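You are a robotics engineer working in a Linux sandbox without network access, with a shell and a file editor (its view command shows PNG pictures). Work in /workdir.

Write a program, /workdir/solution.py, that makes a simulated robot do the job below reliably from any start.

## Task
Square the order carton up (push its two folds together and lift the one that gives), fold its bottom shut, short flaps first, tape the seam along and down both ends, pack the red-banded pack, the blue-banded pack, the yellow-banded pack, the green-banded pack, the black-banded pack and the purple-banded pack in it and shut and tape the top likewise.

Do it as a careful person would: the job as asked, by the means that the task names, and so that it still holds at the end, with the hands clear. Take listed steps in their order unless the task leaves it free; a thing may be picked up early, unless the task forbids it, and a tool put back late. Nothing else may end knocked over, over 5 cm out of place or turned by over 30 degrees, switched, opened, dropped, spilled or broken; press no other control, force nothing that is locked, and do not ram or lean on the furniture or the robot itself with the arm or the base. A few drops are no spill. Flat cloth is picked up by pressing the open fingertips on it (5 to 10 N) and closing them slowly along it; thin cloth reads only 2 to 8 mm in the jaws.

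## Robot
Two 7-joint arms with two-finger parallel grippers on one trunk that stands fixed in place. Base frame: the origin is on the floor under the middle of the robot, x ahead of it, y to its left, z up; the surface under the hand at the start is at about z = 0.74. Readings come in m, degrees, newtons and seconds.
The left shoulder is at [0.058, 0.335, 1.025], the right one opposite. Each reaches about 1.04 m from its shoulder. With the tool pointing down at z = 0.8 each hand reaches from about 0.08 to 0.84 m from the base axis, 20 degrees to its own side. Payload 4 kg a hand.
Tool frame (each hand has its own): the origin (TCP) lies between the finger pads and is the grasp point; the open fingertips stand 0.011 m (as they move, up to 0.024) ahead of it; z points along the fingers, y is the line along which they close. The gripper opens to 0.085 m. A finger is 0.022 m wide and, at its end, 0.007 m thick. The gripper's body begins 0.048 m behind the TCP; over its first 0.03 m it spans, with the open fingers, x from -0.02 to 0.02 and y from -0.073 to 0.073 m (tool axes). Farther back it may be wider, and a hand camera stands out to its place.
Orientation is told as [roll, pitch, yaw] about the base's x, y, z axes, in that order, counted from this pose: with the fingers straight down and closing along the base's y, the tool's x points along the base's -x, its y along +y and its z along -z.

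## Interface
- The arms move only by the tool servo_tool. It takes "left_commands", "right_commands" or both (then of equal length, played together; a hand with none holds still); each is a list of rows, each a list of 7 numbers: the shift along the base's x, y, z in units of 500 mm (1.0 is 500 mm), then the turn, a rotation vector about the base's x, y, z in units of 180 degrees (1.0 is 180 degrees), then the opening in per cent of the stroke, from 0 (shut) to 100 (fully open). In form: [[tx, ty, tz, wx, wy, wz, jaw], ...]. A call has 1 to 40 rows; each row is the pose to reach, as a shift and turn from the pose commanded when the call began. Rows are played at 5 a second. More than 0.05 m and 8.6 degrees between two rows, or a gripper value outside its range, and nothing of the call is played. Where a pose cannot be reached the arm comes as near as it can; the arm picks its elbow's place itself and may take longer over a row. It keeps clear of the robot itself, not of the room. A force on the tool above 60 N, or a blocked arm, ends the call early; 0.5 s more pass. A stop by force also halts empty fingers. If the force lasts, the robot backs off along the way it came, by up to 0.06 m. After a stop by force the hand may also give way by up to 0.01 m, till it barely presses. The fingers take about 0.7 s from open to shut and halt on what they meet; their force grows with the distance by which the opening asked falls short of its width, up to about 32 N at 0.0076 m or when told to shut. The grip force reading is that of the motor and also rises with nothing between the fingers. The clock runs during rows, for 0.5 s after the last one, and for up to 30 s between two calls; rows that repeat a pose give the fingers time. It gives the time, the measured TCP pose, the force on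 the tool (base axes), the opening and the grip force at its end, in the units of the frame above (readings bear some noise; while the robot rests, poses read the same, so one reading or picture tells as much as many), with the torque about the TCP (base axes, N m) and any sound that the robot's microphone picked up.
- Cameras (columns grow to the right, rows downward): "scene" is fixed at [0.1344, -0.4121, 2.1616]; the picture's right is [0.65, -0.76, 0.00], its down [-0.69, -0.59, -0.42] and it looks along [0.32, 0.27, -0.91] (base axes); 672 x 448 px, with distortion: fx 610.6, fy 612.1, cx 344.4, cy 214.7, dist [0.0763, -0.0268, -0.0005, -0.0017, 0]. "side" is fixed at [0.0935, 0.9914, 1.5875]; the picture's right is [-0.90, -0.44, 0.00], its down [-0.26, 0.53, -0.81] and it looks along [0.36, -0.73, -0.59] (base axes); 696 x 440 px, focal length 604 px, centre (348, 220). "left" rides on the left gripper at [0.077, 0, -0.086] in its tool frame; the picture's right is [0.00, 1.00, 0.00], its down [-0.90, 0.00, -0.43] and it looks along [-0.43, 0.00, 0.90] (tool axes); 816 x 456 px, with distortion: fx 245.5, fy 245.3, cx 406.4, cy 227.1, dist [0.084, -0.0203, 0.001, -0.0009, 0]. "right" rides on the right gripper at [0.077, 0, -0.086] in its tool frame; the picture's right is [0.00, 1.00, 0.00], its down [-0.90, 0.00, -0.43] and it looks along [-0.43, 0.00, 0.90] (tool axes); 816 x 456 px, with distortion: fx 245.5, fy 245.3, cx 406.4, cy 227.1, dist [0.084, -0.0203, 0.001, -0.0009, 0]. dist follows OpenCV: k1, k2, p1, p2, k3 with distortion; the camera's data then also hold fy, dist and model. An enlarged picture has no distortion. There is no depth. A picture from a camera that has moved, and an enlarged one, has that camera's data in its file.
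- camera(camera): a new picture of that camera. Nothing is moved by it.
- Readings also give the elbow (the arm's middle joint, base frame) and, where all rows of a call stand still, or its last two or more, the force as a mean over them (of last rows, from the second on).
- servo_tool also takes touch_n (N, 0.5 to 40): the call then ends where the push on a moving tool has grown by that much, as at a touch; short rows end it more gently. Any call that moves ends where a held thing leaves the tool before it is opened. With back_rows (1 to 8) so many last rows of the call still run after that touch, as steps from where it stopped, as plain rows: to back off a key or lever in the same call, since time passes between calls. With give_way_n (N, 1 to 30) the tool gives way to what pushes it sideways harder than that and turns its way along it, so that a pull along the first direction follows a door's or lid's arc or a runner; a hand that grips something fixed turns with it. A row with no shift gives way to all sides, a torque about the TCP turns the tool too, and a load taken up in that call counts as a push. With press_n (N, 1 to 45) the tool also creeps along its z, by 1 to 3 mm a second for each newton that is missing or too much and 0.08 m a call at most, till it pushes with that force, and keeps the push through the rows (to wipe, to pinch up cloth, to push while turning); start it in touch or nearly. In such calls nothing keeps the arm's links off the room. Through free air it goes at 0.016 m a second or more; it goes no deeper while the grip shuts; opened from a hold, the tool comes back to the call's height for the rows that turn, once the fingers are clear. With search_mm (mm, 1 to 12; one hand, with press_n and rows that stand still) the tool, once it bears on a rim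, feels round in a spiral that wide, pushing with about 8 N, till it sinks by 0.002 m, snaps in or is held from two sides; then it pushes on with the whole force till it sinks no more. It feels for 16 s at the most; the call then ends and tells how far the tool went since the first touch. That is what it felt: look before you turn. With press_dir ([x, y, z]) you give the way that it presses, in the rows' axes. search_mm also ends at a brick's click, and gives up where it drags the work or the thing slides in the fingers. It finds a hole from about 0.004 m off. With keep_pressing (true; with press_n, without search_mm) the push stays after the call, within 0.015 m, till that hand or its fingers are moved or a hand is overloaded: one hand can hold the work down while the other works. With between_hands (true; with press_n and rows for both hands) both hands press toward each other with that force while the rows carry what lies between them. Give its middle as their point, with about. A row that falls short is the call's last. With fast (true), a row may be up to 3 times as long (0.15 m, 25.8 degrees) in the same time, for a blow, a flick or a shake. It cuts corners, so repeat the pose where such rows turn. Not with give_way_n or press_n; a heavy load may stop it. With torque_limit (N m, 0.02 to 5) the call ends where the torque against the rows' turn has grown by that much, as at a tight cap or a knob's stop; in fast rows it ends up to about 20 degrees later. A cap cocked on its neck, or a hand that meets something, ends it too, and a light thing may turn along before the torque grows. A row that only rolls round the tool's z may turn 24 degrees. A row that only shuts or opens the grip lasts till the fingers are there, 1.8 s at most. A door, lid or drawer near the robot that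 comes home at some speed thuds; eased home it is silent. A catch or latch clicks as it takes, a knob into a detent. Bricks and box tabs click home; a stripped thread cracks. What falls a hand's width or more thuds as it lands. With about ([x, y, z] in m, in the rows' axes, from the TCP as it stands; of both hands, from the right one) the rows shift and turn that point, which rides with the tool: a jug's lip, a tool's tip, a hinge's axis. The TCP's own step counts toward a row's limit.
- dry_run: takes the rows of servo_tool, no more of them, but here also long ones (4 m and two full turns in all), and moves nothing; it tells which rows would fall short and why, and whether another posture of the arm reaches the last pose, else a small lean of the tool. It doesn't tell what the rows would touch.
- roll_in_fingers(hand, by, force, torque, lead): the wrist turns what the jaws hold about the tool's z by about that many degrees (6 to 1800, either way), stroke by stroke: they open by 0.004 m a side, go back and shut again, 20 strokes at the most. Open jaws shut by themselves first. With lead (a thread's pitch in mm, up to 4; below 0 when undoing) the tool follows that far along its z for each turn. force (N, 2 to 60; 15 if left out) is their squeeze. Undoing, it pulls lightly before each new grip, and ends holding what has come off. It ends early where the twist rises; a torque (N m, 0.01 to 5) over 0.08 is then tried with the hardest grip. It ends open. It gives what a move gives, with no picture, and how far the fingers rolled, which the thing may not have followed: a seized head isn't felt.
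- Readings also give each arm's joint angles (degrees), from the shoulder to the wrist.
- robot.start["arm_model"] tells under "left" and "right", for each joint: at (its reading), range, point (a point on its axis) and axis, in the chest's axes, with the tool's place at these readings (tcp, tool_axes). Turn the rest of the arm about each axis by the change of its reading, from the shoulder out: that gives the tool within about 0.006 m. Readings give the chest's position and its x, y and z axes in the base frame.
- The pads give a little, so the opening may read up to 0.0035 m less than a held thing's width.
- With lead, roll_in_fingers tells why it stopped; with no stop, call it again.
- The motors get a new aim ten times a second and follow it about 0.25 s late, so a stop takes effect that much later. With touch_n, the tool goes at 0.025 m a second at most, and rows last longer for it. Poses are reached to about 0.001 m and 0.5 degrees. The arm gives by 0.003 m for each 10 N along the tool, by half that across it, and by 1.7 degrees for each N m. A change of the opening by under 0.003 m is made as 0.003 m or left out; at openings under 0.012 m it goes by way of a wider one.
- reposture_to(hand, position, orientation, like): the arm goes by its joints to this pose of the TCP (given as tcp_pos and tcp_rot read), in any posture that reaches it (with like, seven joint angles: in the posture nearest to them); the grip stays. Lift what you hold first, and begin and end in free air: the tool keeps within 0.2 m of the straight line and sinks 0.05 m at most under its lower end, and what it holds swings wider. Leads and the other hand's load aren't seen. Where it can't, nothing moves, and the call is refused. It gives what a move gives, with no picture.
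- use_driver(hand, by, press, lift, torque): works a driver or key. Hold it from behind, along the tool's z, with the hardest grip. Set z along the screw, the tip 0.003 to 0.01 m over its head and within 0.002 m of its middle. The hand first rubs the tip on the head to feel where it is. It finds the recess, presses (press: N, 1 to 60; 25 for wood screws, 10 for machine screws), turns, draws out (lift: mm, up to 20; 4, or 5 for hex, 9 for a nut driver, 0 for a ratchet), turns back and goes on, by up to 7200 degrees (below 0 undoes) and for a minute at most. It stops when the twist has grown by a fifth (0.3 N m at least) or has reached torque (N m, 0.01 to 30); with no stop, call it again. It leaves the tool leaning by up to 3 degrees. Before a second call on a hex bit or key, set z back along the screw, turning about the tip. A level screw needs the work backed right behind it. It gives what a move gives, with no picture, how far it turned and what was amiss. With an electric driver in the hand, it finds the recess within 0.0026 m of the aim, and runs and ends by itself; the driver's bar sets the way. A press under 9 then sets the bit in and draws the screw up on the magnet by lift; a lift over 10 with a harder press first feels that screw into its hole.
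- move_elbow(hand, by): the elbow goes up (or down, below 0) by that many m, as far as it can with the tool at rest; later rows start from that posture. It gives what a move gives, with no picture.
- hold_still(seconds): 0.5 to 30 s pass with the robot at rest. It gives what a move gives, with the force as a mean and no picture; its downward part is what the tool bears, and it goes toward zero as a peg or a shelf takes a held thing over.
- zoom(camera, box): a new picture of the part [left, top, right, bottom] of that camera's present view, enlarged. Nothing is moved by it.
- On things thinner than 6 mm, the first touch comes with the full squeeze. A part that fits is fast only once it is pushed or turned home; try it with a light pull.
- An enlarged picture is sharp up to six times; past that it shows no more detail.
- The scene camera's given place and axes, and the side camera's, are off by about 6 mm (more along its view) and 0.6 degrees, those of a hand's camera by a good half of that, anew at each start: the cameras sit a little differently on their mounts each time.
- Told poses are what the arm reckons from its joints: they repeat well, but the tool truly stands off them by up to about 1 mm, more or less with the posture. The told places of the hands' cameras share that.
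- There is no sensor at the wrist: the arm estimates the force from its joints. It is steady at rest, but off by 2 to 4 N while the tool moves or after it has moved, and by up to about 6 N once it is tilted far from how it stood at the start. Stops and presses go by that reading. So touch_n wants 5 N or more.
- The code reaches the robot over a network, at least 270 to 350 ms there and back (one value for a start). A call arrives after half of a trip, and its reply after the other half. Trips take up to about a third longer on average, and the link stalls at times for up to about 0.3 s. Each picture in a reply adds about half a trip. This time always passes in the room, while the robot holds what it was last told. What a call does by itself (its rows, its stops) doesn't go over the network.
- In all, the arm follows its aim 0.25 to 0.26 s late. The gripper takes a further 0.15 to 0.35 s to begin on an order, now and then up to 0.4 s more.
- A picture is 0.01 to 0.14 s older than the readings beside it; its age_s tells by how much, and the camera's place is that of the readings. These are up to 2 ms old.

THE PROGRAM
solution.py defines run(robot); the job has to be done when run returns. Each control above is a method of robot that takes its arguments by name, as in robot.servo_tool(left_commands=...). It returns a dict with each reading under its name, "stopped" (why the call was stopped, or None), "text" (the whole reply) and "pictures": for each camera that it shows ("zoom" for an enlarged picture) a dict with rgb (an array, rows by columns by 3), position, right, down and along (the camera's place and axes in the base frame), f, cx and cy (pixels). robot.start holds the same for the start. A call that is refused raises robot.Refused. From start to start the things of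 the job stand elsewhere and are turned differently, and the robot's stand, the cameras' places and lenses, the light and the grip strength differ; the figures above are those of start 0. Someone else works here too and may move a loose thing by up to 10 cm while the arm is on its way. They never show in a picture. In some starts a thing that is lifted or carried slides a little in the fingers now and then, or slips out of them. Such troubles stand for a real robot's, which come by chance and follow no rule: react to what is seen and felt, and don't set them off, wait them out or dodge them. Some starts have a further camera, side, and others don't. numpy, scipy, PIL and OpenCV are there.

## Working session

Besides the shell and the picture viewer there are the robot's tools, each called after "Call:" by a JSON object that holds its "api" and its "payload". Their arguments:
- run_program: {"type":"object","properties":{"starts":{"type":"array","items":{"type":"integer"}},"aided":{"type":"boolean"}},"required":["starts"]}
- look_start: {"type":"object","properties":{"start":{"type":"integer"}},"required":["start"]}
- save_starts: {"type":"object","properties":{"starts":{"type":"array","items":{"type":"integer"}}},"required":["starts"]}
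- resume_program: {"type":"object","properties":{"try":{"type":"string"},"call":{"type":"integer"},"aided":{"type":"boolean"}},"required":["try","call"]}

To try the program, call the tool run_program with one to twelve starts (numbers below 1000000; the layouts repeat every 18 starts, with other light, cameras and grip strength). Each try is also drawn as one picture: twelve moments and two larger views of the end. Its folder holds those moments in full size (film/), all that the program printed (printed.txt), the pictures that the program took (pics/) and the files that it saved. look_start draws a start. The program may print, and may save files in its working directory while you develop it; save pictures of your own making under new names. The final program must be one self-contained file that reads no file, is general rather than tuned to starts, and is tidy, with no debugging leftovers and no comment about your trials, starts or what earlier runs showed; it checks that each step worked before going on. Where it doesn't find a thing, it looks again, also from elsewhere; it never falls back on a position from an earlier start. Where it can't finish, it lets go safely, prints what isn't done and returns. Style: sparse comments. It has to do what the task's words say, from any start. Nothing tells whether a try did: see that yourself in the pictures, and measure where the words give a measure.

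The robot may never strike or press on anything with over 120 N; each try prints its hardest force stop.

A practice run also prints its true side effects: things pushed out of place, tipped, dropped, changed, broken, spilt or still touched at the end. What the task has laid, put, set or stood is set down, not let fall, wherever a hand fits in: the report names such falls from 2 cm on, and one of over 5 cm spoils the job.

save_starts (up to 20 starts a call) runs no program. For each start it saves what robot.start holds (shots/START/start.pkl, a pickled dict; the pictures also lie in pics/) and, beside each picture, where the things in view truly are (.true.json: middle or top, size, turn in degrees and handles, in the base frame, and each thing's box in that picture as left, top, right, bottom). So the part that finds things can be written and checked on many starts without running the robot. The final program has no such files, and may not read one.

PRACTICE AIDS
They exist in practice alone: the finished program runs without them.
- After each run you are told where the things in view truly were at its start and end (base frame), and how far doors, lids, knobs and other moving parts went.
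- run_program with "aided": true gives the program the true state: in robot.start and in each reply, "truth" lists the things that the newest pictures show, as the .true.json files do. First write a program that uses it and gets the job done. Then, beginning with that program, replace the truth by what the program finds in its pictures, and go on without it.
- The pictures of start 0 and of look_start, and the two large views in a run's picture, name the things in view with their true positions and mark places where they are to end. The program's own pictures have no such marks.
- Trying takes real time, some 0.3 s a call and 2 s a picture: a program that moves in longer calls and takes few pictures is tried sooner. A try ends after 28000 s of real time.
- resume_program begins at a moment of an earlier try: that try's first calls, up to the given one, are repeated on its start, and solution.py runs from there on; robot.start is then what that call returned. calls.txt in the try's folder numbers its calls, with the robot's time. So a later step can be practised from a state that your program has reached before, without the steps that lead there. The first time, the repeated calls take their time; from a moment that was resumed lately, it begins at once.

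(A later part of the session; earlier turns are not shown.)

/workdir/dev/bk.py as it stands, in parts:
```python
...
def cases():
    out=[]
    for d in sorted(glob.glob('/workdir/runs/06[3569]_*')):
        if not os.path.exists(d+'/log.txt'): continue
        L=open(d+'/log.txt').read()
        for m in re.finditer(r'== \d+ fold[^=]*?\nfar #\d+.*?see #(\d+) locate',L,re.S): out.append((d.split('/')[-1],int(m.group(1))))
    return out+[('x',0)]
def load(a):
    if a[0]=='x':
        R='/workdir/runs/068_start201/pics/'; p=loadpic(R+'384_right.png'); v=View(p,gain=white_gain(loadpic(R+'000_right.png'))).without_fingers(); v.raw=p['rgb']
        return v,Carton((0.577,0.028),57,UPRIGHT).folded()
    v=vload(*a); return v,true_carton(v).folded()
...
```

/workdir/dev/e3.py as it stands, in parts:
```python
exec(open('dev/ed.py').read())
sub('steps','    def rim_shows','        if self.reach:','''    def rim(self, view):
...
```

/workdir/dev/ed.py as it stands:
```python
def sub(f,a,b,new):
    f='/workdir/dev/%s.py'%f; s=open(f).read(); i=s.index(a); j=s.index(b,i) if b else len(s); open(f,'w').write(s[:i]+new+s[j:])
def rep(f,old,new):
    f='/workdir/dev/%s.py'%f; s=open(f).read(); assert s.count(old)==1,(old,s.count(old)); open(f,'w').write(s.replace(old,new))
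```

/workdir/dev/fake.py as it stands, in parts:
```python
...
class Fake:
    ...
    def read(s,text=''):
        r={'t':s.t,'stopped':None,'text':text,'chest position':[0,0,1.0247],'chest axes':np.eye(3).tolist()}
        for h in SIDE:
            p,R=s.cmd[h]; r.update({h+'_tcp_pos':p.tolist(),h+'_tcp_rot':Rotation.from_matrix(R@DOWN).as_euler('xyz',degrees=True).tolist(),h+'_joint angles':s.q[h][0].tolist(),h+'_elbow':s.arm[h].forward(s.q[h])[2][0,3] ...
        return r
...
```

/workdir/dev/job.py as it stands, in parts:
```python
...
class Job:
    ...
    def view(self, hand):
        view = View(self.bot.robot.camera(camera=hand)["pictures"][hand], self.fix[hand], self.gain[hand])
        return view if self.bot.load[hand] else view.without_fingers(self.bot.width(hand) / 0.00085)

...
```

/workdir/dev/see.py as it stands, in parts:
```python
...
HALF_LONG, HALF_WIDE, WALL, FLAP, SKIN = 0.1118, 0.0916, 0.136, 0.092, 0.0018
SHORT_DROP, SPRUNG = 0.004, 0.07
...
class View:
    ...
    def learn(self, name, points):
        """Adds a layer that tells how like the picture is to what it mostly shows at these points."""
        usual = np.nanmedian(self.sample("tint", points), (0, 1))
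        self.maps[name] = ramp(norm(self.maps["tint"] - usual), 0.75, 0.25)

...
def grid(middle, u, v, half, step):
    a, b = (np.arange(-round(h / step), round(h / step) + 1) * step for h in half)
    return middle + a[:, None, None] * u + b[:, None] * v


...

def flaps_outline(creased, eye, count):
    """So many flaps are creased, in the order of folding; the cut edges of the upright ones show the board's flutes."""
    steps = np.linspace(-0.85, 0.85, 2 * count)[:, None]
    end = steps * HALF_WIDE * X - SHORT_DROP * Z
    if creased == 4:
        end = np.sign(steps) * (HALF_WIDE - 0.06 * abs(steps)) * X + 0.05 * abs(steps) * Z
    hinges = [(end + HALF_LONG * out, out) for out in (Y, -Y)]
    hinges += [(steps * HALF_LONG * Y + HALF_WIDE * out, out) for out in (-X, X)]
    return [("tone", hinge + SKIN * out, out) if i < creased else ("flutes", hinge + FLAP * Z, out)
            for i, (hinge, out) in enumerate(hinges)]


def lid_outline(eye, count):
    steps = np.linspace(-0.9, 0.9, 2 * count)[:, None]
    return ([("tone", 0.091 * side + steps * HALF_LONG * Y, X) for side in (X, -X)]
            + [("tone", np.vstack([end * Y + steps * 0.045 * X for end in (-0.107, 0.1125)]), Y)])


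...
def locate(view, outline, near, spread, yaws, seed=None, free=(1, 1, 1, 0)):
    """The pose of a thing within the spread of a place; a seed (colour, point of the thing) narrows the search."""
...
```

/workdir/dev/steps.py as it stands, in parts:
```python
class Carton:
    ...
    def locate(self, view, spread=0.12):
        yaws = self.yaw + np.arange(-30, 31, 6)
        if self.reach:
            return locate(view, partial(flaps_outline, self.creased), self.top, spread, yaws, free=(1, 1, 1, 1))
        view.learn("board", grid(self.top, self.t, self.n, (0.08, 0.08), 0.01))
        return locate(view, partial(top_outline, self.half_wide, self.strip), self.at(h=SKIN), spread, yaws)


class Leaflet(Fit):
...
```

View /workdir/pics/m.png

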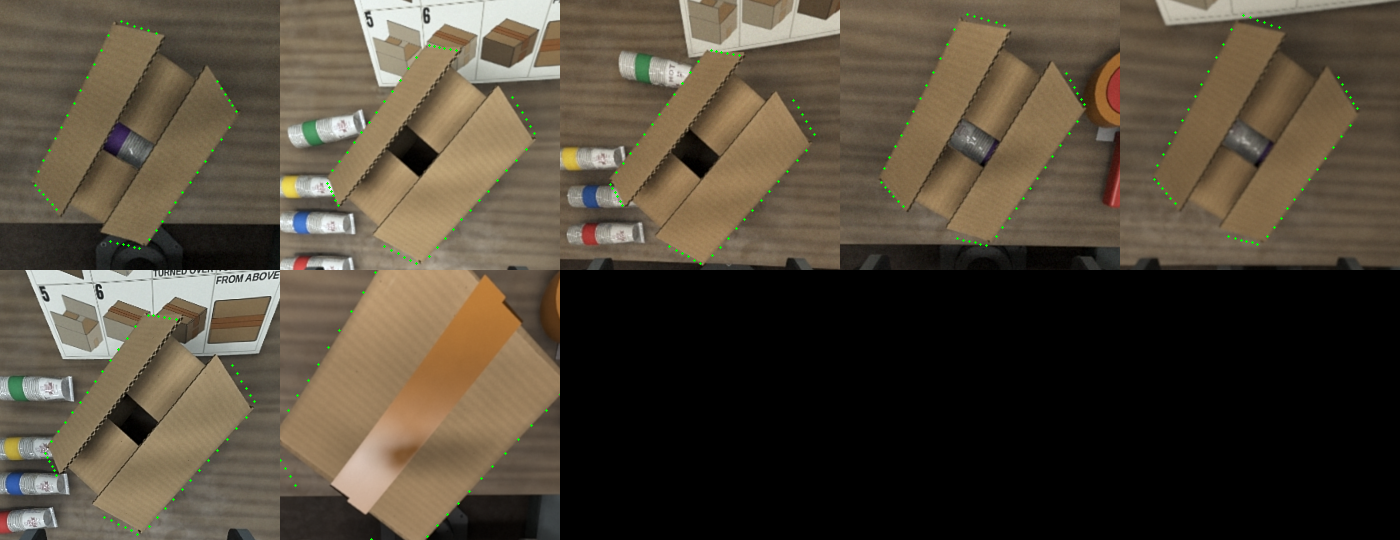

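```bash
cd /workdir && python3 - <<'E'
exec(open('dev/ed.py').read())
rep('bk',"out.append((d.split('/')[-1],int(m.group(1))))\n","out+=[(d.split('/')[-1],int(m.group(1)))]*('==' not in m.group(0)[3:])\n")
E
python3 dev/bk.py | head -6
python3 - <<'E'
exec(open('/workdir/dev/bk.py').read().split("if __name__")[0])
A=[]
for a in cases()[:-1]:
    v,t=load(a); w='bottom' if t.top[2]>0.9 else 'top'
    A.append([v.T['order carton %s %s flap'%(k,w)]['now'] for k in ('front','back','left','right')])
print(np.percentile(A,(0,50,100),axis=0))
E
python3 - <<'E'
exec(open('dev/ed.py').read())
sub('see','def flaps_outline','def lid_outline','''def flaps_outline(creased, eye, count):
    """So many flaps are creased, in the order of folding; the cut edges of the upright ones show the board's flutes."""
    steps = np.linspace(-0.85, 0.85, 2 * count)[:, None]
    end, length = steps * HALF_WIDE * X - SHORT_DROP * Z, HALF_LONG
    if creased == 4:
        end, length = np.sign(steps) * (HALF_WIDE - 0.07 * abs(steps)) * X + 0.06 * abs(steps) * Z, 0.106
    hinges = [(end + length * out, out) for out in (Y, -Y)]
    hinges += [(steps * HALF_LONG * Y + HALF_WIDE * out, out) for out in (-X, X)]
    return [(layer, hinge + (SKIN * out if i < creased else FLAP * Z), out) for i, (hinge, out) in enumerate(hinges)
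            for layer in (["flutes"] if i >= creased else ["tone", "board"][:creased // 2])]


''')
rep('steps','''        if self.reach:
            return locate(view, partial(flaps_outline, self.creased), self.top, spread, yaws, free=(1, 1, 1, 1))
        view.learn("board", grid(self.top, self.t, self.n, (0.08, 0.08), 0.01))
''','''        view.learn("board", grid(self.top, self.t, self.n, (0.08, 0.08), 0.01))
        if self.reach:
            return locate(view, partial(flaps_outline, self.creased), self.top, spread, yaws, free=(1, 1, 1, 1))
''')
E
python3 dev/bk.py; sed -i 's/\["tone", "board"\]/["tone", "tone"]/' dev/see.py; python3 dev/bk.py;  sed -i 's/\["tone", "tone"\]/["tone", "board"]/' dev/see.py
```

```text
31
[[ 0.48 -3.42 -2.32 -0.43  0.48 -3.62 -2.34 -0.54  0.37]
 [ 0.49 -3.17 -1.72 -0.41  0.5  -3.07 -1.75 -0.43  0.39]
 [ 0.6   1.19 -0.18  0.2   0.6   1.12 -0.06  0.21  0.46]
 [ 0.69  4.85  1.42  0.66  0.69  4.77  1.48  0.68  0.52]
 [ 0.7   5.33  1.63  0.76  0.7   5.38  1.8   0.76  0.52]]
[[49.3 43.1 87.5 87.2]
 [51.7 43.8 88.7 88.5]
 [52.2 44.4 88.9 88.8]]
31
[[ 0.59 -4.72 -1.71 -0.67  0.56 -4.69 -1.83 -0.66  0.19]
 [ 0.6  -2.13 -0.92 -0.64  0.58 -2.68 -0.88 -0.5   0.21]
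 [ 0.66 -0.04  0.08  0.03  0.66 -0.22  0.11 -0.03  0.23]
 [ 0.76  3.04  1.94  0.48  0.76  2.49  1.94  0.53  0.27]
 [ 0.79  3.59  2.46  0.9   0.79  3.49  2.46  1.03  0.28]]
('066_start142', 87) [ 0.6   0.48 -0.77 -0.22  0.6   0.54 -0.78 -0.22  0.26]
('066_start157', 88) [ 0.61  2.14 -0.86 -0.67  0.56 -2.69 -0.76 -0.31  0.26]
('069_start211', 93) [ 0.61  1.04  0.17 -0.48  0.61  1.17  0.25 -0.48  0.25]
('066_start157', 362) [ 0.59 -0.84 -0.39  0.4   0.58 -0.85 -0.25  0.46  0.21]
31
[[ 0.51 -4.51 -2.02 -0.48  0.53 -4.54 -2.04 -0.43  0.38]
 [ 0.54 -3.48 -1.2  -0.44  0.54 -2.32 -1.26 -0.4   0.38]
 [ 0.62  0.27 -0.08  0.12  0.62  0.38  0.06  0.17  0.46]
 [ 0.71  3.27  1.71  0.6   0.71  3.29  1.76  0.57  0.5 ]
 [ 0.75  3.87  2.24  0.69  0.75  4.13  2.18  0.7   0.51]]
('066_start142', 87) [ 0.51 -4.44 -1.    0.6   0.57  0.99 -0.8  -0.16  0.5 ]
('066_start157', 88) [ 0.54 -2.52 -0.74 -0.43  0.53 -2.58 -0.85 -0.33  0.47]
('066_start150', 89) [ 0.56  1.37 -0.85  0.27  0.56  1.11 -0.82  0.22  0.47]
('066_start149', 89) [ 0.58  3.87 -0.16  0.47  0.58  4.13 -0.17  0.51  0.48]
```

```bash
cd /workdir; sed -n 1,43p dev/bc.py | tail -28; time timeout 560 python3 dev/bc.py k '066_start1[45]*' | tail -22
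```

```text
def one(a):
    v=vload(a[0],a[1]); c=v.c
    if c is None: return None
    if a[2] in (4,16): c=v.c=c.folded()
    hyp={}
    if c.reach:
        hyp['true']=c
        for k in (0,2,3,4):
            if k!=c.creased: hyp['k%d'%k]=c.folded(k)
        if c.creased==0: hyp['other']=Carton(c.top,c.yaw,BOTTOM_UP+UPRIGHT-c.top[2])
    else:
        hyp['bu']=Carton(c.top,c.yaw,BOTTOM_UP); hyp['up']=Carton(c.top,c.yaw,UPRIGHT)
    res={}
    for k,h in hyp.items():
        f=h.locate(v); res[k]=round(float(f.score),2)
        if k=='true':
            try: t=true_carton(v); res['err']=round(1000*float(norm((f.place-t.top)[:2])),1)
            except Exception: pass
    return a,(c.creased if c.reach else -1),res
if __name__=='__main__':
    C=sum([cases(p) for p in sys.argv[2:]],[])
    print(len(C))
    with Pool(2) as p: R=[r for r in p.map(one,C) if r]
    pickle.dump(R,open('/tmp/bc_%s.pkl'%sys.argv[1],'wb'))
    for cr in (0,4,-1):
        S=[r for r in R if r[1]==cr]
        for k in sorted({k for r in S for k in r[2]}):
            v=np.array([r[2][k] for r in S if k in r[2]]); print(cr,k,len(v),np.percentile(v,(0,3,10,50,90,97,100)))
131
0 err 65 [  0.1     0.392   0.54    1.4     2.76   76.832 122.5  ]
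0 k2 65 [0.26  0.365 0.428 0.62  0.726 0.762 0.79 ]
0 k3 65 [0.29  0.339 0.38  0.42  0.46  0.482 0.51 ]
0 k4 65 [0.16  0.189 0.19  0.3   0.4   0.451 0.47 ]
0 other 65 [0.2   0.2   0.22  0.27  0.36  0.372 0.49 ]
0 true 65 [0.21  0.248 0.564 0.82  0.86  0.88  0.88 ]
4 err 20 [0.1   0.214 0.75  1.3   2.54  3.201 3.6  ]
4 k0 20 [0.17  0.176 0.198 0.23  0.25  0.254 0.26 ]
4 k2 20 [0.26  0.266 0.27  0.295 0.341 0.354 0.36 ]
4 k3 20 [0.26  0.283 0.309 0.365 0.463 0.507 0.53 ]
4 true 20 [0.59  0.596 0.6   0.655 0.75  0.754 0.76 ]
-1 bu 46 [0.13  0.13  0.14  0.195 0.245 0.27  0.27 ]
-1 up 46 [0.19  0.204 0.215 0.28  0.34  0.366 0.38 ]
real	1m57.018s
user	3m40.955s
sys	0m0.698s
```

```bash
cd /workdir && python3 - <<'E'
import pickle
R=pickle.load(open('/tmp/bc_k.pkl','rb'))
for r in R:
    if r[1]==0 and (r[2]['true']<0.6 or r[2]['true']-max(r[2]['k2'],r[2]['k4'])<0.05): print(r)
E
```

```text
(('066_start142', 205, 7, 40), 0, {'true': 0.58, 'err': 4.5, 'k2': 0.79, 'k3': 0.44, 'k4': 0.32, 'other': 0.23})
(('066_start142', 207, 7, 62), 0, {'true': 0.75, 'err': 1.1, 'k2': 0.72, 'k3': 0.39, 'k4': 0.27, 'other': 0.25})
(('066_start142', 209, 8, 42), 0, {'true': 0.55, 'err': 1.4, 'k2': 0.78, 'k3': 0.44, 'k4': 0.31, 'other': 0.23})
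(('066_start142', 211, 8, 63), 0, {'true': 0.77, 'err': 1.4, 'k2': 0.73, 'k3': 0.41, 'k4': 0.27, 'other': 0.28})
(('066_start150', 172, 7, 33), 0, {'true': 0.45, 'err': 1.6, 'k2': 0.65, 'k3': 0.41, 'k4': 0.34, 'other': 0.21})
(('066_start150', 174, 7, 30), 0, {'true': 0.57, 'err': 1.3, 'k2': 0.57, 'k3': 0.38, 'k4': 0.3, 'other': 0.2})
(('066_start150', 181, 8, 34), 0, {'true': 0.5, 'err': 2.7, 'k2': 0.64, 'k3': 0.4, 'k4': 0.37, 'other': 0.25})
(('066_start150', 183, 8, 30), 0, {'true': 0.56, 'err': 1.4, 'k2': 0.57, 'k3': 0.4, 'k4': 0.34, 'other': 0.22})
(('066_start158', 59, 2, 8), 0, {'true': 0.22, 'err': 81.8, 'k2': 0.31, 'k3': 0.33, 'k4': 0.21, 'other': 0.24})
(('066_start158', 61, 2, 14), 0, {'true': 0.25, 'err': 122.5, 'k2': 0.26, 'k3': 0.29, 'k4': 0.21, 'other': 0.33})
(('066_start158', 66, 2, 14), 0, {'true': 0.21, 'err': 76.4, 'k2': 0.51, 'k3': 0.38, 'k4': 0.25, 'other': 0.29})
(('066_start158', 96, 2, 28), 0, {'true': 0.57, 'err': 1.4, 'k2': 0.37, 'k3': 0.4, 'k4': 0.25, 'other': 0.26})
(('066_start158', 242, 7, 49), 0, {'true': 0.7, 'err': 1.6, 'k2': 0.7, 'k3': 0.39, 'k4': 0.31, 'other': 0.2})
(('066_start158', 246, 8, 39), 0, {'true': 0.65, 'err': 2.4, 'k2': 0.65, 'k3': 0.37, 'k4': 0.28, 'other': 0.28})
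(('066_start158', 249, 8, 67), 0, {'true': 0.8, 'err': 2.3, 'k2': 0.76, 'k3': 0.4, 'k4': 0.33, 'other': 0.3})
```

```bash
cd /workdir && ./mkf && ./mk2 -
```

```text
 1679 10690 83255 solution.py
```

Call:
{"api": "run_program", "payload": {"starts": [227,229,213,212], "aided": true}}

```text
start 227: the program ran to its end; ended at 1195 s after 389 calls; force stops 0; side effects: none; picture: runs/074_start227/film.png
truly, at the start (base frame, m): order carton middle [0.594, 0.034, 0.742], turned -79.0 degrees; red-banded pack middle [0.499, 0.304, 0.765], turned 5.0 degrees; order carton inside top [0.533, 0.023, 0.833], turned -79.0 degrees; blue-banded pack middle [0.592, 0.276, 0.765], turned 0.0 degrees; yellow-banded pack middle [0.677, 0.276, 0.765], turned 0.0 degrees; green-banded pack middle [0.769, 0.236, 0.765], turned -4.0 degrees; black-banded pack middle [0.578, -0.506, 0.765], turned 116.0 degrees; purple-banded pack middle [0.814, -0.524, 0.765], turned 80.0 degrees; order carton back bottom flap middle [0.515, -0.164, 0.752], turned to 0.0 degrees (shut 90.0, open 0.0); order carton back wall middle [0.627, -0.143, 0.752], turned to 178.0 degrees (shut 90.0, open 0.0); red tape gun middle [0.63, -0.341, 0.769], turned 4.0 degrees; order carton front bottom flap middle [0.482, 0.013, 0.742], turned to 0.0 degrees (shut 90.0, open 0.0); order carton left bottom flap middle [0.482, 0.034, 0.749], turned to 0.0 degrees (shut 90.0, open 0.0); order carton back top flap middle [0.738, -0.122, 0.752], turned to 0.0 degrees (shut 90.0, open 0.0); order carton left wall middle [0.59, 0.054, 0.749], turned to 2.0 degrees (shut 90.0, open 0.0); order carton front top flap middle [0.706, 0.055, 0.742], turned to 0.0 degrees (shut 90.0, open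 0.0)
truly, at the end (base frame, m): order carton middle [0.541, -0.053, 0.81], turned 148.0 degrees; red-banded pack middle [0.636, 0.073, 0.772], turned -122.0 degrees; order carton inside top [0.589, 0.025, 0.748], turned 148.0 degrees; blue-banded pack middle [0.566, -0.038, 0.772], turned 58.0 degrees; yellow-banded pack middle [0.603, 0.014, 0.772], turned 59.0 degrees; green-banded pack middle [0.513, 0.069, 0.81], turned -29.0 degrees; black-banded pack middle [0.656, -0.019, 0.816], turned -31.0 degrees; purple-banded pack middle [0.587, 0.026, 0.821], turned 150.0 degrees; order carton right top flap middle [0.531, 0.063, 0.874], turned to 89.9 degrees (shut 90.0, open 0.0); order carton right wall middle [0.491, 0.086, 0.81], turned to 87.9 degrees (shut 90.0, open 0.0); red tape gun middle [0.627, -0.346, 0.769], turned 2.0 degrees; order carton back top flap middle [0.608, 0.068, 0.878], turned to 90.2 degrees (shut 90.0, open 0.0); order carton front top flap middle [0.565, -0.014, 0.878], turned to 90.2 degrees (shut 90.0, open 0.0); green hose plug middle [0.525, 0.567, 0.748], turned -180.0 degrees; order carton back wall middle [0.632, 0.106, 0.81], turned to 92.1 degrees (shut 90.0, open 0.0); white hose plug middle [0.605, 0.562, 0.748], turned -180.0 degrees
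truly, parts that move: order carton back bottom flap turns from 90 (shut) to 0 (open) degrees: 0 at the start, 0 to 90.3 on the way, 90 at the end; order carton back wall turns from 90 (shut) to 0 (open) degrees: 178 at the start, 45 to 178 on the way, 92.1 at the end; order carton front bottom flap turns from 90 (shut) to 0 (open) degrees: 0 at the start, 0 to 90.4 on the way, 90 at the end; order carton left bottom flap turns from 90 (shut) to 0 (open) degrees: 0 at the start, -0.3 to 99.8 on the way, 89.7 at the end; order carton back top flap turns from 90 (shut) to 0 (open) degrees: 0 at the start, 0 to 90.3 on the way, 90.2 at the end; order carton left wall turns from 90 (shut) to 0 (open) degrees: 2 at the start, 2 to 135 on the way, 87.9 at the end; order carton front top flap turns from 90 (shut) to 0 (open) degrees: 0 at the start, -0.2 to 90.3 on the way, 90.2 at the end; order carton left top flap turns from 90 (shut) to 0 (open) degrees: 0 at the start, 0 to 102.2 on the way, 89.9 at the end
18@386 troubles 1

start 229: the program ran to its end; ended at 1229 s after 398 calls; force stops 0; side effects: none; picture: runs/074_start229/film.png
truly, at the start (base frame, m): order carton middle [0.583, 0.17, 0.742], turned -92.0 degrees; red-banded pack middle [0.407, 0.426, 0.765], turned 0.0 degrees; order carton inside top [0.521, 0.172, 0.833], turned -92.0 degrees; blue-banded pack middle [0.492, 0.426, 0.765], turned 0.0 degrees; yellow-banded pack middle [0.577, 0.426, 0.765], turned 0.0 degrees; green-banded pack middle [0.662, 0.426, 0.765], turned 0.0 degrees; black-banded pack middle [0.465, -0.36, 0.765], turned 90.0 degrees; purple-banded pack middle [0.675, -0.36, 0.765], turned 90.0 degrees; order carton back bottom flap middle [0.464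, -0.006, 0.752], turned to 0.0 degrees (shut 90.0, open 0.0); order carton back wall middle [0.578, -0.009, 0.752], turned to 178.0 degrees (shut 90.0, open 0.0); red tape gun middle [0.544, -0.224, 0.769], turned 0.0 degrees; order carton left bottom flap middle [0.474, 0.194, 0.749], turned to 0.0 degrees (shut 90.0, open 0.0); order carton back top flap middle [0.692, -0.013, 0.752], turned to 0.0 degrees (shut 90.0, open 0.0); order carton front bottom flap middle [0.469, 0.174, 0.742], turned to 0.0 degrees (shut 90.0, open 0.0); order carton left wall middle [0.584, 0.191, 0.749], turned to 2.0 degrees (shut 90.0, open 0.0)
truly, at the end (base frame, m): order carton middle [0.54, -0.048, 0.81], turned 147.0 degrees; red-banded pack middle [0.637, 0.076, 0.772], turned -123.0 degrees; order carton inside top [0.59, 0.029, 0.748], turned 147.0 degrees; blue-banded pack middle [0.566, -0.033, 0.772], turned 57.0 degrees; yellow-banded pack middle [0.605, 0.019, 0.772], turned 58.0 degrees; green-banded pack middle [0.516, 0.075, 0.811], turned -30.0 degrees; black-banded pack middle [0.657, -0.018, 0.817], turned 146.0 degrees; purple-banded pack middle [0.591, 0.029, 0.821], turned 148.0 degrees; red tape gun middle [0.544, -0.222, 0.769], turned 0.0 degrees; order carton right top flap middle [0.533, 0.067, 0.874], turned to 89.9 degrees (shut 90.0, open 0.0); order carton front top flap middle [0.565, -0.01, 0.878], turned to 90.2 degrees (shut 90.0, open 0.0); order carton right wall middle [0.494, 0.091, 0.81], turned to 88.4 degrees (shut 90.0, open 0.0); order carton back top flap middle [0.611, 0.07, 0.878], turned to 90.2 degrees (shut 90.0, open 0.0); order carton left top flap middle [0.643, -0.007, 0.874], turned to 89.9 degrees (shut 90.0, open 0.0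); order carton back wall middle [0.636, 0.109, 0.81], turned to 91.6 degrees (shut 90.0, open 0.0); order carton left wall middle [0.682, -0.03, 0.81], turned to 88.4 degrees (shut 90.0, open 0.0)
truly, parts that move: order carton back bottom flap turns from 90 (shut) to 0 (open) degrees: 0 at the start, 0 to 90.3 on the way, 90 at the end; order carton back wall turns from 90 (shut) to 0 (open) degrees: 178 at the start, 45 to 178 on the way, 91.6 at the end; order carton left bottom flap turns from 90 (shut) to 0 (open) degrees: 0 at the start, 0 to 100.3 on the way, 89.7 at the end; order carton back top flap turns from 90 (shut) to 0 (open) degrees: 0 at the start, 0 to 90.3 on the way, 90.2 at the end; order carton front bottom flap turns from 90 (shut) to 0 (open) degrees: 0 at the start, 0 to 90.4 on the way, 90 at the end; order carton left wall turns from 90 (shut) to 0 (open) degrees: 2 at the start, 2 to 135 on the way, 88.4 at the end; order carton left top flap turns from 90 (shut) to 0 (open) degrees: 0 at the start, 0 to 100.3 on the way, 89.9 at the end; order carton front top flap turns from 90 (shut) to 0 (open) degrees: 0 at the start, -0.2 to 90.4 on the way, 90.2 at the end
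18@382 troubles 0

start 213: the program ran to its end; ended at 1195 s after 393 calls; force stops 0; side effects: none; picture: runs/074_start213/film.png
truly, at the start (base frame, m): order carton middle [0.643, -0.007, 0.742], turned -91.0 degrees; red-banded pack middle [0.507, 0.262, 0.765], turned 1.0 degrees; order carton inside top [0.581, -0.006, 0.833], turned -91.0 degrees; blue-banded pack middle [0.589, 0.294, 0.765], turned -2.0 degrees; yellow-banded pack middle [0.677, 0.276, 0.765], turned 0.0 degrees; green-banded pack middle [0.783, 0.235, 0.765], turned 15.0 degrees; black-banded pack middle [0.545, -0.532, 0.765], turned 93.0 degrees; purple-banded pack middle [0.822, -0.548, 0.765], turned 84.0 degrees; order carton left bottom flap middle [0.533, 0.015, 0.749], turned to 0.0 degrees (shut 90.0, open 0.0); order carton front bottom flap middle [0.529, -0.005, 0.742], turned to 0.0 degrees (shut 90.0, open 0.0); order carton back bottom flap middle [0.526, -0.185, 0.752], turned to 0.0 degrees (shut 90.0, open 0.0); order carton left wall middle [0.643, 0.013, 0.749], turned to 2.0 degrees (shut 90.0, open 0.0); order carton back wall middle [0.64, -0.187, 0.752], turned to 178.0 degrees (shut 90.0, open 0.0); order carton left top flap middle [0.753, 0.011, 0.749], turned to 0.0 degrees (shut 90.0, open 0.0); order carton front top flap middle [0.757, -0.009, 0.742], turned to 0.0 degrees (shut 90.0, open 0.0)
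truly, at the end (base frame, m): order carton middle [0.539, -0.048, 0.81], turned 148.0 degrees; red-banded pack middle [0.633, 0.079, 0.772], turned -122.0 degrees; order carton inside top [0.587, 0.03, 0.748], turned 148.0 degrees; blue-banded pack middle [0.565, -0.033, 0.772], turned 58.0 degrees; yellow-banded pack middle [0.601, 0.022, 0.772], turned 59.0 degrees; green-banded pack middle [0.512, 0.072, 0.814], turned -30.0 degrees; black-banded pack middle [0.656, -0.011, 0.816], turned 144.0 degrees; purple-banded pack middle [0.588, 0.028, 0.821], turned 148.0 degrees; order carton right top flap middle [0.53, 0.066, 0.874], turned to 90.0 degrees (shut 90.0, open 0.0); order carton right wall middle [0.491, 0.09, 0.81], turned to 89.0 degrees (shut 90.0, open 0.0); order carton back top flap middle [0.609, 0.071, 0.878], turned to 90.2 degrees (shut 90.0, open 0.0); green hose plug middle [0.525, 0.567, 0.748], turned -180.0 degrees; order carton back wall middle [0.633, 0.11, 0.81], turned to 91.0 degrees (shut 90.0, open 0.0); order carton front top flap middle [0.563, -0.009, 0.878], turned to 90.2 degrees (shut 90.0, open 0.0); white hose plug middle [0.605, 0.562, 0.748], turned -180.0 degrees; red tape gun middle [0.707, -0.372, 0.769], turned -2.0 degrees
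truly, parts that move: order carton left bottom flap turns from 90 (shut) to 0 (open) degrees: 0 at the start, 0 to 100.7 on the way, 89.7 at the end; order carton front bottom flap turns from 90 (shut) to 0 (open) degrees: 0 at the start, 0 to 90.5 on the way, 90 at the end; order carton back bottom flap turns from 90 (shut) to 0 (open) degrees: 0 at the start, 0 to 90.3 on the way, 90 at the end; order carton left wall turns from 90 (shut) to 0 (open) degrees: 2 at the start, 2 to 135 on the way, 89 at the end; order carton back wall turns from 90 (shut) to 0 (open) degrees: 178 at the start, 45 to 178 on the way, 91 at the end; order carton left top flap turns from 90 (shut) to 0 (open) degrees: 0 at the start, 0 to 101.6 on the way, 90 at the end; order carton front top flap turns from 90 (shut) to 0 (open) degrees: 0 at the start, -0.3 to 90.4 on the way, 90.2 at the end; order carton back top flap turns from 90 (shut) to 0 (open) degrees: 0 at the start, -0.1 to 90.3 on the way, 90.2 at the end
18@389 troubles 0

start 212: the program ran to its end; ended at 1380 s after 451 calls; force stops 0; side effects: none; picture: runs/074_start212/film.png
truly, at the start (base frame, m): order carton middle [0.42, 0.114, 0.742], turned -79.0 degrees; red-banded pack middle [0.334, 0.357, 0.765], turned 1.0 degrees; order carton inside top [0.359, 0.101, 0.833], turned -79.0 degrees; blue-banded pack middle [0.441, 0.353, 0.765], turned -2.0 degrees; yellow-banded pack middle [0.527, 0.376, 0.765], turned 0.0 degrees; green-banded pack middle [0.654, 0.318, 0.765], turned 9.0 degrees; black-banded pack middle [0.432, -0.427, 0.765], turned 95.0 degrees; purple-banded pack middle [0.632, -0.423, 0.765], turned 103.0 degrees; order carton back bottom flap middle [0.343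, -0.085, 0.752], turned to 0.0 degrees (shut 90.0, open 0.0); order carton back wall middle [0.455, -0.063, 0.752], turned to 178.0 degrees (shut 90.0, open 0.0); order carton front bottom flap middle [0.308, 0.091, 0.742], turned to 0.0 degrees (shut 90.0, open 0.0); order carton left bottom flap middle [0.308, 0.112, 0.749], turned to 0.0 degrees (shut 90.0, open 0.0); order carton left wall middle [0.416, 0.133, 0.749], turned to 2.0 degrees (shut 90.0, open 0.0); order carton back top flap middle [0.567, -0.04, 0.752], turned to 0.0 degrees (shut 90.0, open 0.0); order carton left top flap middle [0.524, 0.155, 0.749], turned to 0.0 degrees (shut 90.0, open 0.0); order carton front top flap middle [0.531, 0.136, 0.742], turned to 0.0 degrees (shut 90.0, open 0.0)
truly, at the end (base frame, m): order carton middle [0.586, -0.024, 0.853], turned 85.0 degrees; red-banded pack middle [0.334, 0.357, 0.765], turned 1.0 degrees; order carton inside top [0.656, 0.062, 0.854], turned 85.0 degrees; blue-banded pack middle [0.441, 0.353, 0.765], turned -2.0 degrees; yellow-banded pack middle [0.527, 0.376, 0.765], turned 0.0 degrees; green-banded pack middle [0.654, 0.318, 0.765], turned 9.0 degrees; black-banded pack middle [0.432, -0.427, 0.765], turned 95.0 degrees; purple-banded pack middle [0.632, -0.423, 0.765], turned 103.0 degrees; order carton back top flap middle [0.489, 0.169, 0.854], turned to -0.2 degrees (shut 90.0, open 0.0); order carton left top flap middle [0.484, 0.077, 0.965], turned to 0.0 degrees (shut 90.0, open 0.0); order carton back wall middle [0.602, 0.159, 0.854], turned to 90.3 degrees (shut 90.0, open 0.0); order carton left wall middle [0.594, 0.067, 0.965], turned to 89.7 degrees (shut 90.0, open 0.0); red tape gun middle [0.61, -0.295, 0.769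], turned -2.0 degrees; order carton front top flap middle [0.472, -0.013, 0.853], turned to 0.7 degrees (shut 90.0, open 0.0); order carton left bottom flap middle [0.658, 0.061, 0.92], turned to 89.9 degrees (shut 90.0, open 0.0); order carton back bottom flap middle [0.666, 0.108, 0.853], turned to 90.1 degrees (shut 90.0, open 0.0)
truly, parts that move: order carton back bottom flap turns from 90 (shut) to 0 (open) degrees: 0 at the start, 0 to 90.3 on the way, 90.1 at the end; order carton back wall turns from 90 (shut) to 0 (open) degrees: 178 at the start, 45 to 178 on the way, 90.3 at the end; order carton front bottom flap turns from 90 (shut) to 0 (open) degrees: 0 at the start, 0 to 90.5 on the way, 90.2 at the end; order carton left bottom flap turns from 90 (shut) to 0 (open) degrees: 0 at the start, -0.2 to 100.5 on the way, 89.9 at the end; order carton left wall turns from 90 (shut) to 0 (open) degrees: 2 at the start, 2 to 135 on the way, 89.7 at the end; order carton back top flap turns from 90 (shut) to 0 (open) degrees: 0 at the start, -1 to 6.3 on the way, -0.2 at the end; order carton left top flap turns from 90 (shut) to 0 (open) degrees: 0 at the start, 0 to 0 on the way, 0 at the end; order carton front top flap turns from 90 (shut) to 0 (open) degrees: 0 at the start, -0.3 to 1.6 on the way, 0.7 at the end
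GAVE UP tip it on its end
6@360 troubles 9
```

```bash
cd /workdir; grep -B3 -A3 TROUBLE runs/074_start227/log.txt | cut -c1-200; echo; grep -n "TROUBLE\|^==" runs/074_start212/log.txt | cut -c1-220; sed -n '/^== 6/,$p' runs/074_start212/log.txt | grep -v "elbow\|swing" | head -24 | cut -c1-150
```

```text
  elbow right -0.065 [ 84  35  84 100 -80  54  91]
second #355 | l [570 131 901] F[-0.8  3.9 17.8] w0 | r [352 170 987] F[-0.3  2.  -8.3] w22
  #357 servo right hand out of reach, approached as far as the arm can: row 2 (row 2: the arm would meet the robot's body; short by 0.005 m and
TROUBLE a pose is out of reach tape:1521 run_tape:1490 move:261 play:294
at #358 | l [572 130 901] F[ 2.5  1.8 15.9] w0 | r [362 164 979] F[-7.8  5.1 -7.5] w22
  elbow right 0.214 [ 36  22  53 119 -89  25 -92]
    moved #366 red tape [0.627, -0.347, 0.794] 2.0 2

1:== 0 look over the table #0 t0
5:== 1 square the carton #18 t51
17:== 2 stand it bottom up #37 t133
27:== 3 line it up #53 t201
32:== 4 fold the bottom #63 t222
47:== 5 tape the bottom #85 t312
75:TROUBLE the tape does not cover the seam and both ends tape:1524 require:36
102:TROUBLE the tape does not cover the seam and both ends tape:1524 require:36
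114:TROUBLE the tape gun has shifted in the fingers tape:1521 run_tape:1471 require:36
144:TROUBLE the tape does not cover the seam and both ends tape:1524 require:36
169:== 6 tip it on its end #360 t1157
181:TROUBLE the carton does not stand as it should tip_on_end:1356 turn:1346 find_carton:1297
190:TROUBLE the carton does not stand as it should tip_on_end:1356 turn:1339 find_carton:1297
198:TROUBLE the carton does not stand as it should tip_on_end:1356 turn:1339 find_carton:1297
206:TROUBLE the carton does not stand as it should tip_on_end:1356 turn:1339 find_carton:1297
214:TROUBLE the carton does not stand as it should tip_on_end:1356 turn:1339 find_carton:1297
== 6 tip it on its end #360 t1157
   see #363 locate [0.557 0.074] 49/0.0 (77) err [-0.4 -1.3] 0.2
squeeze 8.3 #371 | l [594 199 914] F[5.  5.7 3.3] w52 | r [461   5 914] F[-4.5 -7.9  1.8] w52
    moved #372 order ca [0.586, -0.023, 0.859] 96.0 89
turned #372 | l [619 182 917] F[1.6 6.9 1.3] w52 | r [600 -50 916] F[ 0.5 -8.8  1.7] w52
   see #376 locate [0.549 0.069] 85/0.0 (34) err [-45.2   1.7] 89.6
   see #378 locate [0.549 0.07 ] 85/0.0 (34) err [-45.4   2.5] 89.9
   see #382 locate [0.548 0.069] 85/0.0 (34) err [-45.7   1.9] -89.8
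TROUBLE the carton does not stand as it should tip_on_end:1356 turn:1346 find_carton:1297
at #384 | l [ 419  340 1060] F[-2.2  1.9  1.5] w85 | r [ 420 -337 1060] F[-1.3 -1.   1.9] w85
   see #393 locate [0.549 0.069] 85/0.0 (32) err [-45.1   1.3] 89.8
   see #393 locate [0.549 0.069] 85/0.0 (34) err [-45.3   1.6] 89.8
   see #395 locate [0.55 0.07] 85/0.0 (32) err [-43.5   2.1] 89.9
   see #395 locate [0.55 0.07] 85/0.0 (34) err [-44.4   2.4] -89.8
   see #398 locate [0.549 0.069] 85/0.0 (32) err [-45.1   1.5] -90.0
   see #398 locate [0.549 0.069] 85/0.0 (34) err [-45.1   1.7] 89.9
TROUBLE the carton does not stand as it should tip_on_end:1356 turn:1339 find_carton:1297
at #400 | l [ 420  340 1061] F[-0.5 -2.4  0.9] w85 | r [ 421 -337 1060] F[-1.9 -0.2  1.3] w85
   see #408 locate [0.549 0.069] 85/0.0 (32) err [-45.3   1.6] 89.9
   see #408 locate [0.548 0.069] 85/0.0 (34) err [-45.8   1.8] 89.9
   see #410 locate [0.551 0.069] 85/0.0 (32) err [-43.1   1.9] 89.8
   see #410 locate [0.549 0.07 ] 85/0.0 (34) err [-45.    2.3] -89.9
   see #413 locate [0.548 0.069] 85/0.0 (32) err [-46.1   1.6] 89.6
   see #413 locate [0.549 0.07 ] 85/0.0 (34) err [-44.7   2.4] -89.6
```

```bash
cd /workdir && sed -n '47,168p' runs/074_start212/log.txt | grep -v "elbow\|swing\|^at\|moved\|  C " | cut -c1-110 | sed 's/| l [^|]*|/|/' ; ls runs/074_start212/v*.png | xargs -n1 basename | tr '\n' ' '
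```

```text
== 5 tape the bottom #85 t312
   see #88 l:gun [ 0.405 -0.309] -1/0.0 (72) err [-1.8 -1.6] 0.9
   see #90 c:gun [ 0.406 -0.309] -1/0.0 (69) err [-1.3 -1.6] 0.9
drag #93 | r [ 450 -309  771] F[0.9 0.  1.1] w22
   see #100 l:gun [ 0.506 -0.31 ] -1/0.0 (75) err [-1.4 -1.3] 0.3
astride #106 | r [ 514 -308  921] F[ 1.3 -0.8 -0.2] w85
   see #107 hold_shut [0.556 0.078] 49/0.0 (84) err [ 0.4 -1.2] 0.5
   see #110 c:gun [ 0.499 -0.31 ] -1/0.0 (63) err [-7.9 -1. ] -0.0
   gun [ 26.   0. -25.] 94
   see #117 roller [0.009 0.   ] -3/0.0 (90)
stick #119 | r [ 676  -30 1099] F[ 5.6 -7.1 -4.3] w22
top 1.5 #120 | r [ 628   11 1179] F[ 3.1 -6.6 -1.4] w22
mid 9.6 #121 | r [ 541   89 1181] F[ 2.  -1.2  6.7] w22
second #127 | r [ 350  258 1084] F[-0.8 -1.3  6.3] w28
far #129 | r [ 363  247 1032] F[0.4 1.4 7.2] w38
  #130 servo heard: snap
off #130 | r [ 553   80 1230] F[ 0.8 -2.2 -4.2] w22
  #134 servo stopped in row 5 (right hand): the force on the tool changed by as much as was asked
TROUBLE the tape does not cover the seam and both ends tape:1524 require:36
   see #150 locate [0.56  0.075] 48/-2.6 (60) err [ 3.6 -4.5] 0.2
   see #150 locate [0.556 0.078] 48/0.0 (71) err [ 0.3 -1.2] 0.4
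   see #159 l:gun [ 0.52 -0.31] -1/0.0 (77) err [-0.7 -2.3] 0.6
astride #165 | r [ 514 -309  921] F[-0.1 -1.8  0.2] w85
   see #166 hold_shut [0.556 0.077] 49/0.0 (70) err [ 0.2 -1.7] 0.5
   see #170 c:gun [ 0.513 -0.31 ] -2/0.0 (62) err [-8.3 -1.9] 0.3
   gun [ 28.  -1. -32.] 101
   see #177 roller [-0.008  0.   ] -11/0.0 (78)
stick #179 | r [ 673  -30 1082] F[ 2.9 -4.4 -2.3] w24
top 1.8 #180 | r [ 632    4 1159] F[ 5.1 -8.4 -2.4] w24
  #181 servo heard: snap
mid 5.4 #181 | r [ 544   85 1156] F[0.9 0.5 1.2] w22
second #185 | r [ 362  246 1077] F[ 0.3 -2.5 -6.2] w22
far #187 | r [ 371  237 1026] F[-2.4  0.7 -3.3] w22
off #188 | r [ 553   78 1225] F[ 0.4 -2.8 -4.1] w22
TROUBLE the tape does not cover the seam and both ends tape:1524 require:36
   see #212 locate [0.56  0.074] 49/-2.0 (64) err [ 2.1 -3.3] 0.0
   see #212 locate [0.557 0.076] 49/0.0 (70) err [-0.3 -0.8] 0.1
   see #219 l:gun [ 0.505 -0.311] -0/0.0 (76) err [-0.8 -1.5] 0.8
astride #225 | r [ 514 -309  921] F[-0.4 -1.1  1.6] w85
   see #226 hold_shut [0.557 0.075] 49/0.0 (71) err [ 0.1 -1.1] 0.0
   see #228 c:gun [ 0.498 -0.311] -0/0.0 (61) err [-8.1 -1.5] 0.5
   gun [ 32.   1. -28.] 105
   see #235 roller [0.009 0.   ] -19/0.0 (89)
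TROUBLE the tape gun has shifted in the fingers tape:1521 run_tape:1471 require:36
  #240 servo stopped in row 3 (left hand): the held thing left the tool
  #247 servo stopped in row 5 (right hand): the force on the tool changed by as much as was asked
   see #253 locate [0.56  0.073] 49/-2.2 (62) err [ 2.9 -3.5] 0.1
   see #253 locate [0.557 0.075] 49/0.0 (70) err [ 0.1 -1.1] 0.3
   see #260 l:gun [ 0.505 -0.31 ] -1/0.0 (75) err [-1.7 -1.6] 0.2
astride #266 | r [ 514 -308  921] F[ 0.7 -1.3 -0.5] w85
   see #267 hold_shut [0.558 0.074] 49/0.0 (71) err [ 0.3 -1.9] 0.1
   see #270 c:gun [ 0.499 -0.31 ] -1/0.0 (64) err [-8.4 -2.2] 0.3
   gun [ 31.   0. -31.] 93
   see #277 roller [0.002 0.   ] -3/0.0 (64)
stick #279 | r [ 677  -33 1092] F[ 3.7 -6.4 -3.9] w22
top 2.8 #280 | r [ 632    6 1173] F[ 4.3 -4.9  0.4] w22
mid 11.8 #281 | r [ 544   82 1178] F[ 1.7 -4.7  9.4] w22
second #287 | r [ 354  248 1078] F[ 1.3 -1.3  7.2] w29
far #289 | r [ 366  239 1028] F[ 1.5 -0.5  8.8] w38
  #290 servo heard: snap
off #290 | r [ 554   75 1222] F[-1.2 -2.1 -4.3] w22
TROUBLE the tape does not cover the seam and both ends tape:1524 require:36
   see #312 locate [0.56  0.073] 49/-1.9 (65) err [ 2.5 -3.4] 0.0
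   see #312 locate [0.559 0.073] 48/0.0 (69) err [ 1.6 -3. ] -1.1
   see #320 l:gun [ 0.517 -0.311] -0/0.0 (76) err [-0.2 -1.5] 0.7
astride #326 | r [ 514 -309  922] F[-0.3  0.4  0.9] w85
   see #327 hold_shut [0.557 0.074] 49/0.0 (72) err [-0.3 -1. ] 0.1
   see #329 c:gun [ 0.509 -0.31 ] -0/0.0 (62) err [-8.5 -1.5] 0.5
   gun [ 31.  -1. -31.] 95
   see #336 roller [0.001 0.   ] -5/0.0 (89)
stick #338 | r [ 677  -34 1092] F[ 6.1 -5.1 -3.9] w22
top 4.9 #339 | r [ 631    6 1172] F[ 2.8 -5.9  1.3] w22
mid 9.2 #340 | r [ 543   83 1174] F[ 2.9 -1.4  5.6] w22
second #346 | r [ 355  247 1082] F[0.9 0.  9.1] w28
far #348 | r [ 365  238 1031] F[1.1 1.7 8.7] w38
  #349 servo heard: snap
off #349 | r [ 554   75 1225] F[-1.  -2.2 -2.6] w22
  #353 servo stopped in row 5 (right hand): the force on the tool changed by as much as was asked
v001.png v002.png v005.png v007.png v009.png v013.png v015.png v017.png v021.png v022.png v037.png v039.png v053.png v055.png v063.png v069.png v085.png v088.png v090.png v100.png v107.png v110.png v117.png v138.png v141.png v150.png v152.png v154.png v159.png v166.png v170.png v177.png v199.png v203.png v212.png v214.png v216.png v219.png v226.png v228.png v235.png v253.png v255.png v257.png v260.png v267.png v270.png v277.png v300.png v303.png v312.png v314.png v316.png v320.png v327.png v329.png v336.png v357.png v360.png v363.png v376.png v378.png v382.png v393.png v395.png v398.png v408.png v410.png v413.png v423.png v425.png v428.png v438.png v440.png v443.png 
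```

```bash
cd /workdir && ./pv 074_start212 0.6 4 v138 v141 v203 v303 v357 v360 v376 v117
```

```text
(no output)
```

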